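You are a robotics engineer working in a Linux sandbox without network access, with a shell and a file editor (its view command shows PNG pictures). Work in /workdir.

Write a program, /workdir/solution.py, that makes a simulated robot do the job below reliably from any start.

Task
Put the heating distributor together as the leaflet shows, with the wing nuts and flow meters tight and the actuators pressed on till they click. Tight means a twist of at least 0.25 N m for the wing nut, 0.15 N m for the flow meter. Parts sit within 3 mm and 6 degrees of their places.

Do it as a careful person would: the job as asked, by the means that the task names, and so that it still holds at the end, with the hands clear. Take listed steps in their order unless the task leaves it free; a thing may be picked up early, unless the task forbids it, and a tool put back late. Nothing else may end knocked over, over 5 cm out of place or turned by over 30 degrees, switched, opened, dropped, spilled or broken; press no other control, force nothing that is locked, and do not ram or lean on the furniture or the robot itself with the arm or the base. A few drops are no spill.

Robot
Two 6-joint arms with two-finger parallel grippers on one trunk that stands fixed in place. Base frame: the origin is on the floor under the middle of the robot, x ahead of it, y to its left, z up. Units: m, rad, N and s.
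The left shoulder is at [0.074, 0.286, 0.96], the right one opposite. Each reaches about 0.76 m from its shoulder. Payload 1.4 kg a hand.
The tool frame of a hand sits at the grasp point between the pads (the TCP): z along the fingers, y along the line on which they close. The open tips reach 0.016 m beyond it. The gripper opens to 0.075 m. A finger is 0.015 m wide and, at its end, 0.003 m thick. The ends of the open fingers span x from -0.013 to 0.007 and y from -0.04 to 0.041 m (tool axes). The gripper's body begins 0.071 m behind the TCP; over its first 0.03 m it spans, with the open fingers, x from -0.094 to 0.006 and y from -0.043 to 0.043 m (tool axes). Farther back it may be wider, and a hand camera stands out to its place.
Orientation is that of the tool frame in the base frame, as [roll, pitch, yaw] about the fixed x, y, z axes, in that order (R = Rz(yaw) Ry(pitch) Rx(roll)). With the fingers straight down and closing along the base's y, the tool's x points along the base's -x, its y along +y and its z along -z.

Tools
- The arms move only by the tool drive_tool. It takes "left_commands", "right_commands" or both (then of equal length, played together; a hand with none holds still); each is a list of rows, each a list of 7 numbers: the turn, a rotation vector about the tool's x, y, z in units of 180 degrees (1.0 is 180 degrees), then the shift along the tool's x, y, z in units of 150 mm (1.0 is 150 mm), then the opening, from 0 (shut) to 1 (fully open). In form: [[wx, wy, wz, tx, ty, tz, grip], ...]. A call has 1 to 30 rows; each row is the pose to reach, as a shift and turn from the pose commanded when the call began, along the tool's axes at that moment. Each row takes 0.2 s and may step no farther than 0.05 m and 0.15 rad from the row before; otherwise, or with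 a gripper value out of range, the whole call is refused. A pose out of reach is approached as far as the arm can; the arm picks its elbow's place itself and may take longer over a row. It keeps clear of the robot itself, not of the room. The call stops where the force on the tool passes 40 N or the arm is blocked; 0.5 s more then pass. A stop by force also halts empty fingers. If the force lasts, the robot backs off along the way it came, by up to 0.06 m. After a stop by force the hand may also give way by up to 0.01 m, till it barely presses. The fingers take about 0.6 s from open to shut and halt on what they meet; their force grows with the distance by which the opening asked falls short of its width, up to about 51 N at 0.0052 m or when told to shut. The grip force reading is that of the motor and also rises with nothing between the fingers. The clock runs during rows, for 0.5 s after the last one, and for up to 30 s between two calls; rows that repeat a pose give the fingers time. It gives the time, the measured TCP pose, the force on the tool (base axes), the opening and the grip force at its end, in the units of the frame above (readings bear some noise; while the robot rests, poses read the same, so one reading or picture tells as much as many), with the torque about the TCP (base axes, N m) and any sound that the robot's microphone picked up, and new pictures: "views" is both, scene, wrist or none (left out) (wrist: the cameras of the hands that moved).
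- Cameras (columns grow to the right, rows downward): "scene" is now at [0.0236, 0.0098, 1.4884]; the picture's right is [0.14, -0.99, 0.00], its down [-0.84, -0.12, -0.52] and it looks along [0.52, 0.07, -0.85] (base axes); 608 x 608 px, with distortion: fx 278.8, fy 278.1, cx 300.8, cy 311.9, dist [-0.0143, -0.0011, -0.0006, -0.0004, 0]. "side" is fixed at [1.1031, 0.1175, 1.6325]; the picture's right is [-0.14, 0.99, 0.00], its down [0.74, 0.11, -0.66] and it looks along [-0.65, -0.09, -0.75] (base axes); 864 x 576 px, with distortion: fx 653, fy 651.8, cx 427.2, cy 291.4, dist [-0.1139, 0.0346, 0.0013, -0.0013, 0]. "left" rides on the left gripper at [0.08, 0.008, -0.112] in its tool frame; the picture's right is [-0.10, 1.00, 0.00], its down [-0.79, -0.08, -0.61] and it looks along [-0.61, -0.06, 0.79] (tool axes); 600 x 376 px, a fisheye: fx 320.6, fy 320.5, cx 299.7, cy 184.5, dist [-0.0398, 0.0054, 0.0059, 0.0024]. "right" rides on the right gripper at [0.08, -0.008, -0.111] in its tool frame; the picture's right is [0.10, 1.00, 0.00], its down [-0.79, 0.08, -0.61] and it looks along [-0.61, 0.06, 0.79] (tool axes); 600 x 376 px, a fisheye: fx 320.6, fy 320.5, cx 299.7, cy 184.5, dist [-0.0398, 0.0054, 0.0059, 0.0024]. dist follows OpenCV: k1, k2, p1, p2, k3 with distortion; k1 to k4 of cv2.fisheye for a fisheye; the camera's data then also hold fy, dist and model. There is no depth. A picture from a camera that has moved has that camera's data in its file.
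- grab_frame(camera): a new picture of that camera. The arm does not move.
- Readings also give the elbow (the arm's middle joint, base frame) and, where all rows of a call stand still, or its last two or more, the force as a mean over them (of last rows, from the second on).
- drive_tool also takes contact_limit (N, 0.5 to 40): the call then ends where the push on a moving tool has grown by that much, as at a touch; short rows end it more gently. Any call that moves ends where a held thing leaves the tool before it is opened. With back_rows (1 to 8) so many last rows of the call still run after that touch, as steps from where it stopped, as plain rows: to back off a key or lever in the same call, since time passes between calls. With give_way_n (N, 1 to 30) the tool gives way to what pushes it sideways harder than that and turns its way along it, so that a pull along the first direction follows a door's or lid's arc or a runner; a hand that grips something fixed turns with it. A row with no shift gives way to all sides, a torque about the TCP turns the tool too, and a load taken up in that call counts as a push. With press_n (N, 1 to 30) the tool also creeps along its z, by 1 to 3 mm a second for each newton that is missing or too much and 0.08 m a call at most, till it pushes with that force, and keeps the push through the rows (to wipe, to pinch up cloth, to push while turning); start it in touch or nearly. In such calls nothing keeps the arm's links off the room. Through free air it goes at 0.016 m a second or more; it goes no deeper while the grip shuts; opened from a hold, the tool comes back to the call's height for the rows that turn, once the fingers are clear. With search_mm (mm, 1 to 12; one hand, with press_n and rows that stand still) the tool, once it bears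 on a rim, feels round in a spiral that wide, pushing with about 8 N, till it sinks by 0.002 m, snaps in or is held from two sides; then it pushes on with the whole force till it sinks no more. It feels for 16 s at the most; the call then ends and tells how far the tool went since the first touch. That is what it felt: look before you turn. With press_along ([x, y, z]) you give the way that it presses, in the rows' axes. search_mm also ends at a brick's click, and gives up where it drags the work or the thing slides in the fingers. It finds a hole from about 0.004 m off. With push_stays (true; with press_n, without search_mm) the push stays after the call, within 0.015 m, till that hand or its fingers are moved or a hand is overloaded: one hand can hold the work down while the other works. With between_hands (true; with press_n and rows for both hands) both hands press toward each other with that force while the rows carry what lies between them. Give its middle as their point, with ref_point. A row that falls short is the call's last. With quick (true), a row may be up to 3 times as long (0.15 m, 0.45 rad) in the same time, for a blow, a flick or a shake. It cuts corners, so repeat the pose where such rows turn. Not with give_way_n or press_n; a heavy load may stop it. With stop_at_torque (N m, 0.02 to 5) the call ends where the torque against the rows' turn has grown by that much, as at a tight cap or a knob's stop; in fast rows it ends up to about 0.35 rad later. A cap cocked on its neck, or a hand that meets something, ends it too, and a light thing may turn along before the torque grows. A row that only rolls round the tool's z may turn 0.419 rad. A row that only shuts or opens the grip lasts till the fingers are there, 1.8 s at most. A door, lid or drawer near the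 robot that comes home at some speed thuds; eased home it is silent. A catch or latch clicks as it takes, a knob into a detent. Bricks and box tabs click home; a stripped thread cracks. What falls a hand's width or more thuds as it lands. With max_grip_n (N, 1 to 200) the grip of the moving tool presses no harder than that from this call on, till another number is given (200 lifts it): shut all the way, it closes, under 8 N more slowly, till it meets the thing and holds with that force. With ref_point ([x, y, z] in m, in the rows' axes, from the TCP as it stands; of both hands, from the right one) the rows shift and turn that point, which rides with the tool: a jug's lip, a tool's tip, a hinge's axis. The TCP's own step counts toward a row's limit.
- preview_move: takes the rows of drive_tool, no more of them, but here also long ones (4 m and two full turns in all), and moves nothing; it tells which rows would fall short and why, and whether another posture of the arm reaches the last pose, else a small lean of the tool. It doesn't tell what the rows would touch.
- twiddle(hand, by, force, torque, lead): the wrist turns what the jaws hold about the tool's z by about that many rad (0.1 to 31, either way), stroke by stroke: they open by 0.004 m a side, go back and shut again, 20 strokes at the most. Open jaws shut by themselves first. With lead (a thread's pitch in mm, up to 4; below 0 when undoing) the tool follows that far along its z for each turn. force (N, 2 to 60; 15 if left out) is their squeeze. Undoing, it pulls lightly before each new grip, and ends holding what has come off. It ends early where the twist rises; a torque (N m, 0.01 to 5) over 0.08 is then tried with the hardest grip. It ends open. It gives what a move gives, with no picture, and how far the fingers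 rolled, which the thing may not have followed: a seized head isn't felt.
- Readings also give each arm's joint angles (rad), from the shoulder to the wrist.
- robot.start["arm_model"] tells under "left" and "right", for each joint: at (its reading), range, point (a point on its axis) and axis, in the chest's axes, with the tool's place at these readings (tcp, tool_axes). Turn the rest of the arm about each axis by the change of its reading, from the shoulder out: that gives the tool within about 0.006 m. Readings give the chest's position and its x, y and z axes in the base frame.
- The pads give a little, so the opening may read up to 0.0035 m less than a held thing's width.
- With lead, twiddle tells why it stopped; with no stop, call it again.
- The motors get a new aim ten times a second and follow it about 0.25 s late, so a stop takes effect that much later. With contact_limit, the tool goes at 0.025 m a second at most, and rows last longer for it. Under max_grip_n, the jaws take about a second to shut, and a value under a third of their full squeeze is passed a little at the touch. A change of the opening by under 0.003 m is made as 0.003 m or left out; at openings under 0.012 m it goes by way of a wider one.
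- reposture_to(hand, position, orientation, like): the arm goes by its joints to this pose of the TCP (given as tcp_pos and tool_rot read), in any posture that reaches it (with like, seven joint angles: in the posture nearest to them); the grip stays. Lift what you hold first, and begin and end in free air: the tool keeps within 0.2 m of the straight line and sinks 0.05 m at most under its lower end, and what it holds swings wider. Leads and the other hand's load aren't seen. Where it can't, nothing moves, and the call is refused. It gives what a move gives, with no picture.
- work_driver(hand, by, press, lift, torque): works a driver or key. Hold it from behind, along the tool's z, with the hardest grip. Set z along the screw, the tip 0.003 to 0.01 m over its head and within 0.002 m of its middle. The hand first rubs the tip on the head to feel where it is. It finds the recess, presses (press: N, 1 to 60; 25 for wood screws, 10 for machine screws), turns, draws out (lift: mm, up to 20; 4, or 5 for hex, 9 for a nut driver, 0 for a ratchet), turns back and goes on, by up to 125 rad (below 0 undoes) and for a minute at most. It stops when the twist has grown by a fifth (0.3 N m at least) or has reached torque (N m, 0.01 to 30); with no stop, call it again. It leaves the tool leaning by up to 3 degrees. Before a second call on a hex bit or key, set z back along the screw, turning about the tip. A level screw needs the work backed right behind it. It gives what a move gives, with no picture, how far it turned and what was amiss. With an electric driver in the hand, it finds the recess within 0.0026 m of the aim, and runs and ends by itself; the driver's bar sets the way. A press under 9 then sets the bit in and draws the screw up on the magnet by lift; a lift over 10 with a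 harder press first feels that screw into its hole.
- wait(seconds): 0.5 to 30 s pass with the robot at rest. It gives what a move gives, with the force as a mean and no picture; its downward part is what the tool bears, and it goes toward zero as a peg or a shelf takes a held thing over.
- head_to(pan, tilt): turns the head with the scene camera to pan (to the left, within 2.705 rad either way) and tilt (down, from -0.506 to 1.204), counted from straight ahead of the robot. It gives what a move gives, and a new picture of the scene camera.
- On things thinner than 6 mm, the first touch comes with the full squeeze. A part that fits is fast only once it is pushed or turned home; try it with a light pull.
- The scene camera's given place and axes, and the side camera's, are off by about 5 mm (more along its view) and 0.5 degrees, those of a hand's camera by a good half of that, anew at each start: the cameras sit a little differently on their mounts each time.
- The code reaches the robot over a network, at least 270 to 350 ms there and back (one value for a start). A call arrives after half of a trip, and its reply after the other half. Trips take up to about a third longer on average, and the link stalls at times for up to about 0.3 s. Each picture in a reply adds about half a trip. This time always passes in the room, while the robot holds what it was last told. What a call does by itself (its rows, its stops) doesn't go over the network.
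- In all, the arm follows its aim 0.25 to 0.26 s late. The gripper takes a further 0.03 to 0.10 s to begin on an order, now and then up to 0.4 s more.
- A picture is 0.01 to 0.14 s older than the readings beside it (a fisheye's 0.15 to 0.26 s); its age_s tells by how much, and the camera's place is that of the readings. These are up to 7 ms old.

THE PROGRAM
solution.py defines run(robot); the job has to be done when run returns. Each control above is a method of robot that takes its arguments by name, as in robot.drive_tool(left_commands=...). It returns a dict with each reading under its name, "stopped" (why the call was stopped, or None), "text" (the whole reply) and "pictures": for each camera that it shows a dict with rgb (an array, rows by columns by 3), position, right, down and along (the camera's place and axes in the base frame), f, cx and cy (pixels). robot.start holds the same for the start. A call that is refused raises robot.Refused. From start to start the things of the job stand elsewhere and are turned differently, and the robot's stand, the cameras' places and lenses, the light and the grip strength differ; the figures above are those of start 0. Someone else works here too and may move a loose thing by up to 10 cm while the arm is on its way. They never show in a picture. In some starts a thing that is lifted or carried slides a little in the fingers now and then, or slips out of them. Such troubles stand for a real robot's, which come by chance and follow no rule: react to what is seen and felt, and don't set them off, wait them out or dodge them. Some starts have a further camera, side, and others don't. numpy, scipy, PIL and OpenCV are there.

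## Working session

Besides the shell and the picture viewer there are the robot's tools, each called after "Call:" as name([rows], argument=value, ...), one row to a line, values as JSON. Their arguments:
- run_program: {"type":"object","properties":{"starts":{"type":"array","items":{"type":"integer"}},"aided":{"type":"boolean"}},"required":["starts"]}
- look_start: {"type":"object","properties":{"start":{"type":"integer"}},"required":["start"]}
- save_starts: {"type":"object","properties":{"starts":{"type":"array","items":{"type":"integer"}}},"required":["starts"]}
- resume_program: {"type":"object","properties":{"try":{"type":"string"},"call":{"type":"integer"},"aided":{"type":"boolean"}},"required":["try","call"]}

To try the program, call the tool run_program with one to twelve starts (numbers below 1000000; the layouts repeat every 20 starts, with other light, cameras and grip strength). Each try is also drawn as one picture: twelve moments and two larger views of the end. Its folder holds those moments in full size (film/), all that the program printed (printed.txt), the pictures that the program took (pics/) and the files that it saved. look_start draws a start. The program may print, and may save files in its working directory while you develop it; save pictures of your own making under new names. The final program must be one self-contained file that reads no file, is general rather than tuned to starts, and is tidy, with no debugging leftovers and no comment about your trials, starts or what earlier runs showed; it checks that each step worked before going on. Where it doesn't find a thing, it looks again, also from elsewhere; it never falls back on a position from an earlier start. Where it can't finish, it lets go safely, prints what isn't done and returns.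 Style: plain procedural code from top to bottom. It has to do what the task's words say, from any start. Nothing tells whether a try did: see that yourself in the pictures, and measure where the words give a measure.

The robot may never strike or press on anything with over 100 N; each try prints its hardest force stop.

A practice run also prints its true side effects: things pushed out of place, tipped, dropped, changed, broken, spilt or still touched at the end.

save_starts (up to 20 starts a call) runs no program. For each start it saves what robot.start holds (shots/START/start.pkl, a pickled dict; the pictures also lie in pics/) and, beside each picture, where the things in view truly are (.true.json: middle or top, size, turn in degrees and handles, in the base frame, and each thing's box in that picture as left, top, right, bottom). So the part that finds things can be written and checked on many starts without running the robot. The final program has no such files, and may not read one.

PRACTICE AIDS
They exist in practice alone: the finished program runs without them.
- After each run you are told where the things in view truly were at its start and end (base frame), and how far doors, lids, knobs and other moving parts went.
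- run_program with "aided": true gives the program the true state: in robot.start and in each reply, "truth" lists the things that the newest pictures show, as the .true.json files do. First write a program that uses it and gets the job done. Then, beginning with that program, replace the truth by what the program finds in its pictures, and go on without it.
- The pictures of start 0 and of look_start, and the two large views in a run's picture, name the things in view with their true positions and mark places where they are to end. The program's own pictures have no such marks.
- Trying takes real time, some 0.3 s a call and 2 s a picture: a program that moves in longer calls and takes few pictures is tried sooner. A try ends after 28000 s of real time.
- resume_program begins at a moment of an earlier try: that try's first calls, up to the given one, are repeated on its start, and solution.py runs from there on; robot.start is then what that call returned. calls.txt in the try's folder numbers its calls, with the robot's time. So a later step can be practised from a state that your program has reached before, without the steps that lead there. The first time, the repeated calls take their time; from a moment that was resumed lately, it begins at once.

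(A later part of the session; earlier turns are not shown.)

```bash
    total, origin, steps, poses = first, np.arange(len(first)), [], np.arange(len(first))
    for _ in range(count):
        source = (total + cost).argmin(1)
        taken = total[source] + cost[range(len(cost)), source]
        live = np.append(np.nonzero(np.isfinite(taken))[0], 0)
        way = live[(taken[live, None] + cost[live]).argmin(0)]
        total = taken[way] + cost[way, poses] + toll
        steps.append((total + last, source, way, origin))
        order, best = np.argsort(-total), np.zeros(group.max() + 1, int)
        best[group[order]] = order
        origin = best[group]
        total = np.where(restful, total[origin], np.inf).astype(np.float32)
    number = int(np.argmin([step[0].min() for step in steps]))
    at, used = steps[number][0].argmin(), []
    for _, source, way, origin in steps[number::-1]:
        used = [(way[at], source[way[at]]), (way[at], at)] + used
        at = origin[source[way[at]]]
    return used, steps[number][0].min()


def cheapest_way(thing, starts, goals, stops, ways):
    """Search over ways to hold a thing and poses to leave it in; room is checked where the best chain so far needs it."""
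    poses, ends = np.array(starts + goals + [stop[0] for stop in stops]), slice(len(starts), len(starts) + len(goals))
    keys, opening_at, free = {}, {}, {}
    group = np.array([keys.setdefault(key, len(keys)) for key in list(range(ends.stop)) + [stop[3] for stop in stops]])
    toll = np.r_[np.zeros(ends.stop), [stop[1] for stop in stops]]
    restful = np.array([False] * ends.stop + [np.abs(stop[0] - stop[2]).max() < 1e-6 for stop in stops])
    first, last = np.full((2, len(poses)), np.inf, np.float32)
    first[:ends.start] = [6 * apart(starts[0], start)[1] * (thing.kind == 'strap') for start in starts]
    last[ends if goals else slice(ends.stop, None)] = 0
    cost = np.array([way_costs(thing, poses, ends, *way) for way in ways], np.float32)
    for _ in range(150):
        used, total = cheapest_steps(cost, first, toll, group, restful, last, 4 if goals and stops else 1)
        if not np.isfinite(total):
            break
        if all(pair in opening_at for pair in used):
            (k, start), (_, end) = used[:2]
            return SimpleNamespace(hand=ways[k][0], grasp=ways[k][1], turn=inverse(starts[0]) @ starts[start], goal=poses[end],
                                   width=opening_at[k, start], rest=stops[end - ends.stop][2] if end >= ends.stop else None,
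                                   steps=len(used) // 2, cost=total)
        for at in {at for _, at in used if at >= ends.stop} - set(free):
            free[at] = lies_free(thing, poses[at])
            cost[:, at] += 0 if free[at] else np.inf
        for k, at in {(k, at) for way, at in used for k in range(max(0, way - 4), min(len(ways), way + 5))} - set(opening_at):
            (hand, grasp), room = ways[k], -1
            held = grasp.width + 0.5 * abs(first[at]) * 0.02 * (at < ends.start)
            for extra, penalty in ((0.008, 0),) if ends.start <= at < ends.stop else ((0.018, 0), (0.011, 2)):
                if room < 0.002 and np.isfinite(cost[k, at]):
                    room, opening_at[k, at] = room_for(hand, grasp, thing, poses[at], held + extra), min(0.075, held + extra)
                    added = np.inf if room < 0 else penalty + 5 * (1 - room / 0.008) ** 2
            cost[k, at] += added if (k, at) in opening_at else 0
    return None
'''
s=s.replace("held = grasp.width + 0.5 * abs(first[at]) * 0.02 * (at < ends.start)","held = grasp.width + (0.008 * first[at] if at < ends.start else 0)")
open('src/p6_carry.py','w').write(s)
# dev
s=open('src/dev.py').read()
a=s.index('def run(robot):'); b=s.index('def near(')
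s=s[:a]+'''job=run
def run(robot):
    robot=Spy(robot)
    try:
        if RESUME: restore(robot,RESUME)
        main(robot)
    except Exception:
        say(traceback.format_exc()); print(traceback.format_exc()[-600:])
    finally:
        for v in VIEWS: v['view']['rgb']=cv2.imencode('.png',v['view']['rgb'])[1]; v['view']['lens']={k:x for k,x in v['view']['lens'].items() if k!='rgb'}
        pickle.dump(VIEWS,open('views.pkl','wb'))
'''+s[b:s.index('def check(h')]+'''def tilts(T): return '%.0f/%.0f'%(deg(np.arccos(-T[2,2])),deg(np.arccos(-T[2,:3]@[-.61,0,.79])))
def where_truly(h,seat,thing=None):
    if not AIDED[0]: return ''
    thing=thing or S.arm[h].load
    if seat is None and thing.kind!='nut': return ''
    S.robot.grab_frame(camera=h); t=near(thing); b=truth(FITTINGS[thing.kind].base)
    if not t or not b or seat is None: return t
    R=spin(2,np.radians(b[0][2])); c=R.T@(np.array(t[0])-b[0][1])+([0,0,.053] if thing.kind in BARS+('strap','nut') else [-.017,0,-.003])
    return 'true',mm(c-seat[:3,3]),t[1:]
AIDED=[0]
'''
s=s.replace("""    for a in S.arm.values():
        a.base=""","""    for k,v in dict(blanks=[],snapped=False,bare=keep.get('bare',keep['clutter']).astype(float)).items(): vars(S).setdefault(k,v)
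    for a in S.arm.values():
        for k,v in dict(failures=[],target=None,taken=a.hold).items(): vars(a).setdefault(k,v)
        a.base=""").replace("for k in('table','clutter'): keep[k]=","for k in('table','clutter','bare'): keep[k]=").replace("    for k in('table','clutter'):\n","    for k in('table','clutter','bare'):\n")
open('src/dev.py','w').write(s)
s=open('off.py').read()
s=s.replace("v=SimpleNamespace(**e['view']); ","v=SimpleNamespace(**e['view']); v.rgb=v.rgb if v.rgb.ndim==3 else cv2.imdecode(v.rgb,1); ")
open('off.py','w').write(s)
EOF
cat d2.py | head -30; cat d1.py | head -20
```

```text
from d1 import *
OUT={}; ims=[]
for s in STARTS:
    V=load_fitted(s); true=S.things; S.things=[]; v=V[2]; survey(v)
    d=things_of('stand')[0].pose@inverse([t for t in true if t.kind=='stand'][0].pose); v.pose=inverse(d)@v.pose; S.things=[]; survey(v)
    print(s,*[t.kind[:3]+' '+rate(t.kind,getattr(t,'score',0),t.pose,true).replace('0.00:','') for t in S.things],sep='|')
    OUT[s]=S.table,[(t.kind,t.pose) for t in S.things]
    im=draw(v,[(t.shape,t.pose) for t in S.things],1.4); 
    for u in pixels(v,GROUND[(S.table>0)&(S.table<.003)])*1.4: cv2.circle(im,tuple(u.astype(int)),0,(0,255,255))
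    ims.append(label(im[230:590,90:740],s))
pickle.dump(OUT,open('d2.pkl','wb')); grid(ims[3:9],2)
from ds import *
def rate(kind,sc,P,true):
    c=centre_of(SHAPES[kind],P); t=min([t for t in true if t.kind==kind],key=lambda t:np.linalg.norm(middle(t)-c),default=None)
    if t is None: return '%.2f'%sc
    d=np.linalg.norm((middle(t)-c)[:2]); ax=2 if kind in SMALL else 0
    a=deg((heading(t.pose[:3,ax])-heading(P[:3,ax])+np.pi)%(2*np.pi)-np.pi)
    if kind in('strap','rest'): a=(a+90)%180-90
    return '%.2f:%.0f/%.0f'%(sc,d*1000,a) if d<.03 else '(%.2f)'%sc
if __name__=='__main__':
 ims=[]
 for s in STARTS:
    V=load_fitted(s); true=S.things; S.things=[]; v=V[2]; map_table(v); t0=time.time()
    for kind in('stand','leaflet'):
        C=candidates(v,kind,3); t=add_thing(kind,C[0][1]); print(kind[:4],*[rate(kind,*c,true) for c in C[:2]],end=' | ')
        if kind=='stand':
            f=fit_thing(v,t,(.005,.005,1e-4,1e-4,1e-4,.05),(3,2,2)); t.pose=f.pose; print(rate(kind,f.share,f.pose,true),end=' | ')
            d=things_of('stand')[0].pose@inverse([t for t in true if t.kind=='stand'][0].pose); v.pose=inverse(d)@v.pose; t.pose=inverse(d)@t.pose
    for _ in range(2):
        C=sorted([(*c,k) for k in BARS if not things_of(k) for c in candidates(v,k,3,range(3))],key=lambda c:-c[0]); add_thing(C[0][2],C[0][1]); print(*[c[2][0]+rate(c[2],*c[:2],true) for c in C[:2]],end=' | ')
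    G=[levelled(b.pose)@pose((0,y,0)) for b in things_of(*BARS) for y in(-.044,.044)]
```

```bash
cd /workdir; ls; wc -l src/*.py; cat build.py; cat src/dev.py; cat src/exp.py 2>/dev/null || cat exp.py
```

```text
b1.pkl
b1.py
b2.py
b3.py
build.py
bundle.py
c1.py
c2.py
c3.py
c4.py
c5.pkl
c5.py
c6.py
c7.pkl
c7.py
c8.pkl
c8.py
cal.pkl
cam0.py
d1.py
d2.pkl
d2.py
d3.py
d3_0.pkl
d3_1.pkl
ds.pkl
ds.py
dump.py
e1.py
e2.py
e3.py
exp.py
g1.py
g2.py
g3.py
g4.py
g5.py
g6.py
g7.py
g8.py
g9.py
h1.py
h1_0.pkl
h1_1.pkl
h2.py
h3.py
h4.py
h5.py
h6.py
id1.py
id2.py
id3.py
k.py
k1.py
lg.sh
lib0.py
log.txt
n1.py
n2.py
off.py
pan.py
pics
pl.py
q1.py
rl.sh
runs
sheet.py
shots
solution.py
src
src_c7
start0
sub.py
sv.py
t.py
t1.py
t1.txt
t2.txt
v
vis0.py
z1.py
z2.py
    83 src/dev.py
   333 src/p1_base.py
   162 src/p2_shapes.py
   191 src/p3_vision.py
    81 src/p3b_match.py
   209 src/p3c_find.py
   155 src/p4_plan.py
   145 src/p5_calib.py
   226 src/p6_carry.py
   304 src/p7_skills.py
   118 src/p8_screw.py
   164 src/p9_job.py
  2171 total
"""build.py EXPFILE [RUN CHECKPOINT]: development build of solution.py"""
import sys,glob,base64,zlib,pickle
src=''.join(open(f).read() for f in sorted(glob.glob('src/p*.py')))+open('src/dev.py').read()
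blob=''
if len(sys.argv)>2:
    f=glob.glob(f'runs/{sys.argv[2]}*/ck_{sys.argv[3]}.pkl')[0]; raw=open(f,'rb').read()
    blob=base64.b64encode(zlib.compress(raw)).decode(); print(f,'call',pickle.loads(raw)[0])
open('solution.py','w').write(src+'RESUME=%r\n'%blob+open(sys.argv[1]).read())
# ======================================================== development aids
import pickle, base64, zlib, time, sys, traceback
np.set_printoptions(precision=4,suppress=True,linewidth=170)
LOGF=None
def say(*a):
    global LOGF
    if LOGF is None: LOGF=open('log.txt','w')
    print('[%d t%.0f]'%(CALLS[0],S.reply['time']),*a,file=LOGF); LOGF.flush()
CALLS=[0]; VIEWS=[]
class Spy:
    def __init__(s,r): s.r=r; s.start=r.start; s.Refused=r.Refused
    def __getattr__(s,n):
        def f(**k):
            out=getattr(s.r,n)(**k); CALLS[0]+=1
            if n=='grab_frame':
                S.reply['truth']=out.get('truth')

            if out.get('stopped') or 'out of reach' in out.get('text','') or n in('twiddle',) or 'search_mm' in k or any(w in out.get('text','') for w in('sound','click','crack','thud','heard','microphone')):
                say('   >>',n,{a:b for a,b in k.items() if 'commands' not in a},out.get('stopped'),'|',' / '.join(l for l in out['text'].split('\n') if not l.startswith(('left','right','chest','head','time','truth','stopped')))[:600])
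            return out
        return f
def mm(v): return (np.array(v)*1000).round(1)
def deg(v): return np.degrees(v).round(1)
def err(a,b):
    return '%s mm %s deg'%(mm(b[:3,3]-a[:3,3]),deg(Rotation.from_matrix(b[:3,:3]@a[:3,:3].T).as_rotvec()))
def force(h): return S.reply.get(h+'_mean force',S.reply[h+'_ft_force']),S.reply[h+'_wrist_torque']
def draw(view,scene,scale=1.0,others=None):
    im=cv2.resize(view.rgb[:,:,::-1],None,fx=scale,fy=scale,interpolation=cv2.INTER_CUBIC)
    for k,(m,T) in enumerate(scene):
        e=outline(view,m,T,view.screens+[s for j,s in enumerate(scene) if j!=k])[0]
        for u,v in pixels(view,apply(T,e[:,:3])).reshape(-1,2):
            cv2.circle(im,(int(((u+.5)*scale-.5)*16),int(((v+.5)*scale-.5)*16)),9,(0,255,0),-1,cv2.LINE_AA,4)
    return im
def snap(view,tag):
    VIEWS.append(dict(call=CALLS[0],tag=tag,view={k:v for k,v in vars(view).items() if k not in('linear','screens','match')},width=opening(view.camera) if view.camera in HANDS else 0,
        things=[(t.kind,t.pose.copy()) for t in S.things if t.kind in SHAPES],truth=S.reply.get('truth')))
def checkpoint(name):
    keep={k:v for k,v in vars(S).items() if k not in('robot','reply','things','arm')}
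    keep['things']=[{k:v for k,v in vars(t).items() if k!='shape'} for t in S.things]
    keep['arm']={h:SimpleNamespace(**{**vars(a),'load':None if a.load is None else S.things.index(a.load)}) for h,a in S.arm.items()}
    for k in('table','clutter','bare'): keep[k]=keep[k].clip(-.1,.1).astype(np.float16)
    pickle.dump((CALLS[0],keep),open('ck_%s.pkl'%name,'wb')); say('checkpoint',name)
def unpack(raw):
    CALLS[0],keep=pickle.loads(raw); S.balance={}; vars(S).update(keep); S.things=[]
    for k in('table','clutter','bare'):
        if k in keep: setattr(S,k,keep[k].astype(float))
    for t in keep['things']:
        t=t if isinstance(t,dict) else vars(t)
        if t['kind'] in SHAPES: vars(add_thing(t['kind'],t['pose'])).update({k:v for k,v in t.items() if k!='shape'})
    for k,v in dict(blanks=[],snapped=False,bare=keep.get('bare',keep['clutter']).astype(float)).items(): vars(S).setdefault(k,v)
    for a in S.arm.values():
        for k,v in dict(failures=[],target=None,taken=a.hold).items(): vars(a).setdefault(k,v)
        a.base=getattr(a,'base',pose(getattr(a,'shift',np.zeros(3)))); a.load=None if a.load is None else S.things[a.load]
def restore(robot,blob):
    unpack(zlib.decompress(base64.b64decode(blob))); S.robot=robot; S.reply=robot.start
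NAMES={'distributor stand':'stand','red flow bar':'red bar','blue return bar':'blue bar','clamp strap':'strap','wing nut':'nut','flow meter':'meter','valve actuator':'actuator','meter holder':'holder','bar rest':'rest'}
def truth(kind=None):
    T=S.reply.get('truth') or []
    return [(t['name'],t['centre'],t['yaw'],t['tilt']) for t in T if kind is None or NAMES.get(t['name'])==kind]
job=run
def run(robot):
    robot=Spy(robot)
    try:
        if RESUME: restore(robot,RESUME)
        main(robot)
    except Exception:
        say(traceback.format_exc()); print(traceback.format_exc()[-600:])
    finally:
        for v in VIEWS: v['view']['rgb']=cv2.imencode('.png',v['view']['rgb'])[1]; v['view']['lens']={k:x for k,x in v['view']['lens'].items() if k!='rgb'}
        pickle.dump(VIEWS,open('views.pkl','wb'))
def near(thing):
    t=min(truth(thing.kind),key=lambda t:np.linalg.norm(np.array(t[1])-middle(thing)),default=None)
    return t and t[1:]
def tilts(T): return '%.0f/%.0f'%(deg(np.arccos(-T[2,2])),deg(np.arccos(-T[2,:3]@[-.61,0,.79])))
def where_truly(h,seat,thing=None):
    if not AIDED[0]: return ''
    thing=thing or S.arm[h].load
    if seat is None and thing.kind!='nut': return ''
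    S.robot.grab_frame(camera=h); t=near(thing); b=truth(FITTINGS[thing.kind].base)
    if not t or not b or seat is None: return t
    R=spin(2,np.radians(b[0][2])); c=R.T@(np.array(t[0])-b[0][1])+([0,0,.053] if thing.kind in BARS+('strap','nut') else [-.017,0,-.003])
    return 'true',mm(c-seat[:3,3]),t[1:]
AIDED=[0]
VERB[0]=0
N=[0]
def extra():
    return ' / '.join(l for l in S.reply['text'].split('\n') if not l.startswith(('left_','right_','chest','head','time','truth')))[:400]
def experiment(h,seat):
    th=S.arm[h].load; st=things_of('stand')[0]; entry=lifted(seat,SEATS[th.kind][1]); tip=np.zeros(3)
    travel(h, solve_many(h, lifted(st.pose @ entry, 0.018) @ inverse(S.arm[h].hold)))
    for hop in HOPS:
        say('LAND',mm(hover(h,pose(hop)@entry,tip,.0004)))
        ok=lower(h,height_over(h,entry,tip)+.007,4); check(h,th,'down')
        if ok: break
        nod(h, 0.005 - height_over(h, entry, tip))
    release(h); th.place=seat; th.pose=st.pose@seat
    v=look(h); locate_stand(v); snap(v,'rel'); say('released',near(th),[t.get('foot_top_z') for t in S.reply['truth'] if 'actu' in t['name']])
    top=apply(th.pose,Z*.0535)
    opts=[]
    for hand,tilt,da in itertools.product(HANDS,np.radians(np.arange(0,60,5)),(0,.4,-.4)):
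        T=tip_grasp(top,pointing(bearing(hand,top)+da,tilt),0,0).tool
        qs=solve_many(hand,np.array([T,lifted(T,.03)]))
        if slack(hand,qs).min()>.25 and arm_gap(hand,qs[0],0,[th])>.002: opts.append((tilt+abs(da)*.3,hand,tilt,da))
    _,h,tilt,da=min(opts); say('press with',h,deg(tilt),da)
    def goal(up): return tip_grasp(apply(th.pose,Z*(.0535+up)),pointing(bearing(h,top)+da,tilt),0,0).tool
    travel(h,solve_many(h,goal(.03)),width=0)
    v=look(h); locate_stand(v); snap(v,'pre')
    settle(h,goal(.006),.015*Z,Z,.001,(.003,.05))
    v=look(h); snap(v,'pre')
    q=solve_many(h,goal(0)); N[0]+=1
    if N[0]==3:
        follow(h,[q]*2,free=False)
        for F in (6,12,18,24,30):
            along=(tool_pose(h)[:3,:3].T@-Z).tolist()
            drive(h,[S.arm[h].aim]*12,press_n=F,press_along=along); say('TEXT',extra()); take_over(h); snap(look(h),'press'); say('PRESS',F,err(goal(0),tool_pose(h)),force(h),near(th))
    else:
        for F in (2,5,8,11,14,17,20,23,26,30,34):
            follow(h,[q]*4,free=False,push=F); say('TEXT',extra()); snap(look(h),'press'); say('PRESS',F,err(goal(0),tool_pose(h)),force(h),near(th))
    follow(h,[q]*3,free=False); shift(h,goal(.03))
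    look(h); say('after',near(th),[t.get('foot_top_z') for t in S.reply['truth'] if 'actu' in t['name']])
    g=grip_at(apply(th.pose,Z*.025),bearing(h,top)+da,max(tilt,.3))
    best=None
    for a in np.arange(-1.6,1.6,.1):
        g=grip_at(apply(th.pose,Z*.03),bearing(h,top)+a,max(tilt,.3)); qq=solve_many(h,g)
        if slack(h,qq)>.15:
            r=arm_gap(h,qq,.05,[th])
            if best is None or r>best[0]: best=(r,g)
    say('pull room',best and best[0])
    if best and best[0]>0:
        g=best[1]; set_jaws(h,.05); shift(h,lifted(g,.04)); shift(h,g); settle(h,g,.01*Z,Z,.001); set_jaws(h,0,40)
        T=tool_pose(h); q=joints(h)
        for F in (2,4):
            follow(h,[q]*4,free=False,push=-F); look(h); say('pull',F,err(T,tool_pose(h)),near(th),extra())
        follow(h,[q]*4,free=False,push=2); set_jaws(h,.05); shift(h,lifted(tool_pose(h),.04))
def main():
    if not RESUME: get_bearings(); checkpoint('cal')
    fit_part('blue bar')
    for kind in ('actuator',)*3:
        try: fit_part(kind)
        except Setback as e: say('FAIL',e)
```

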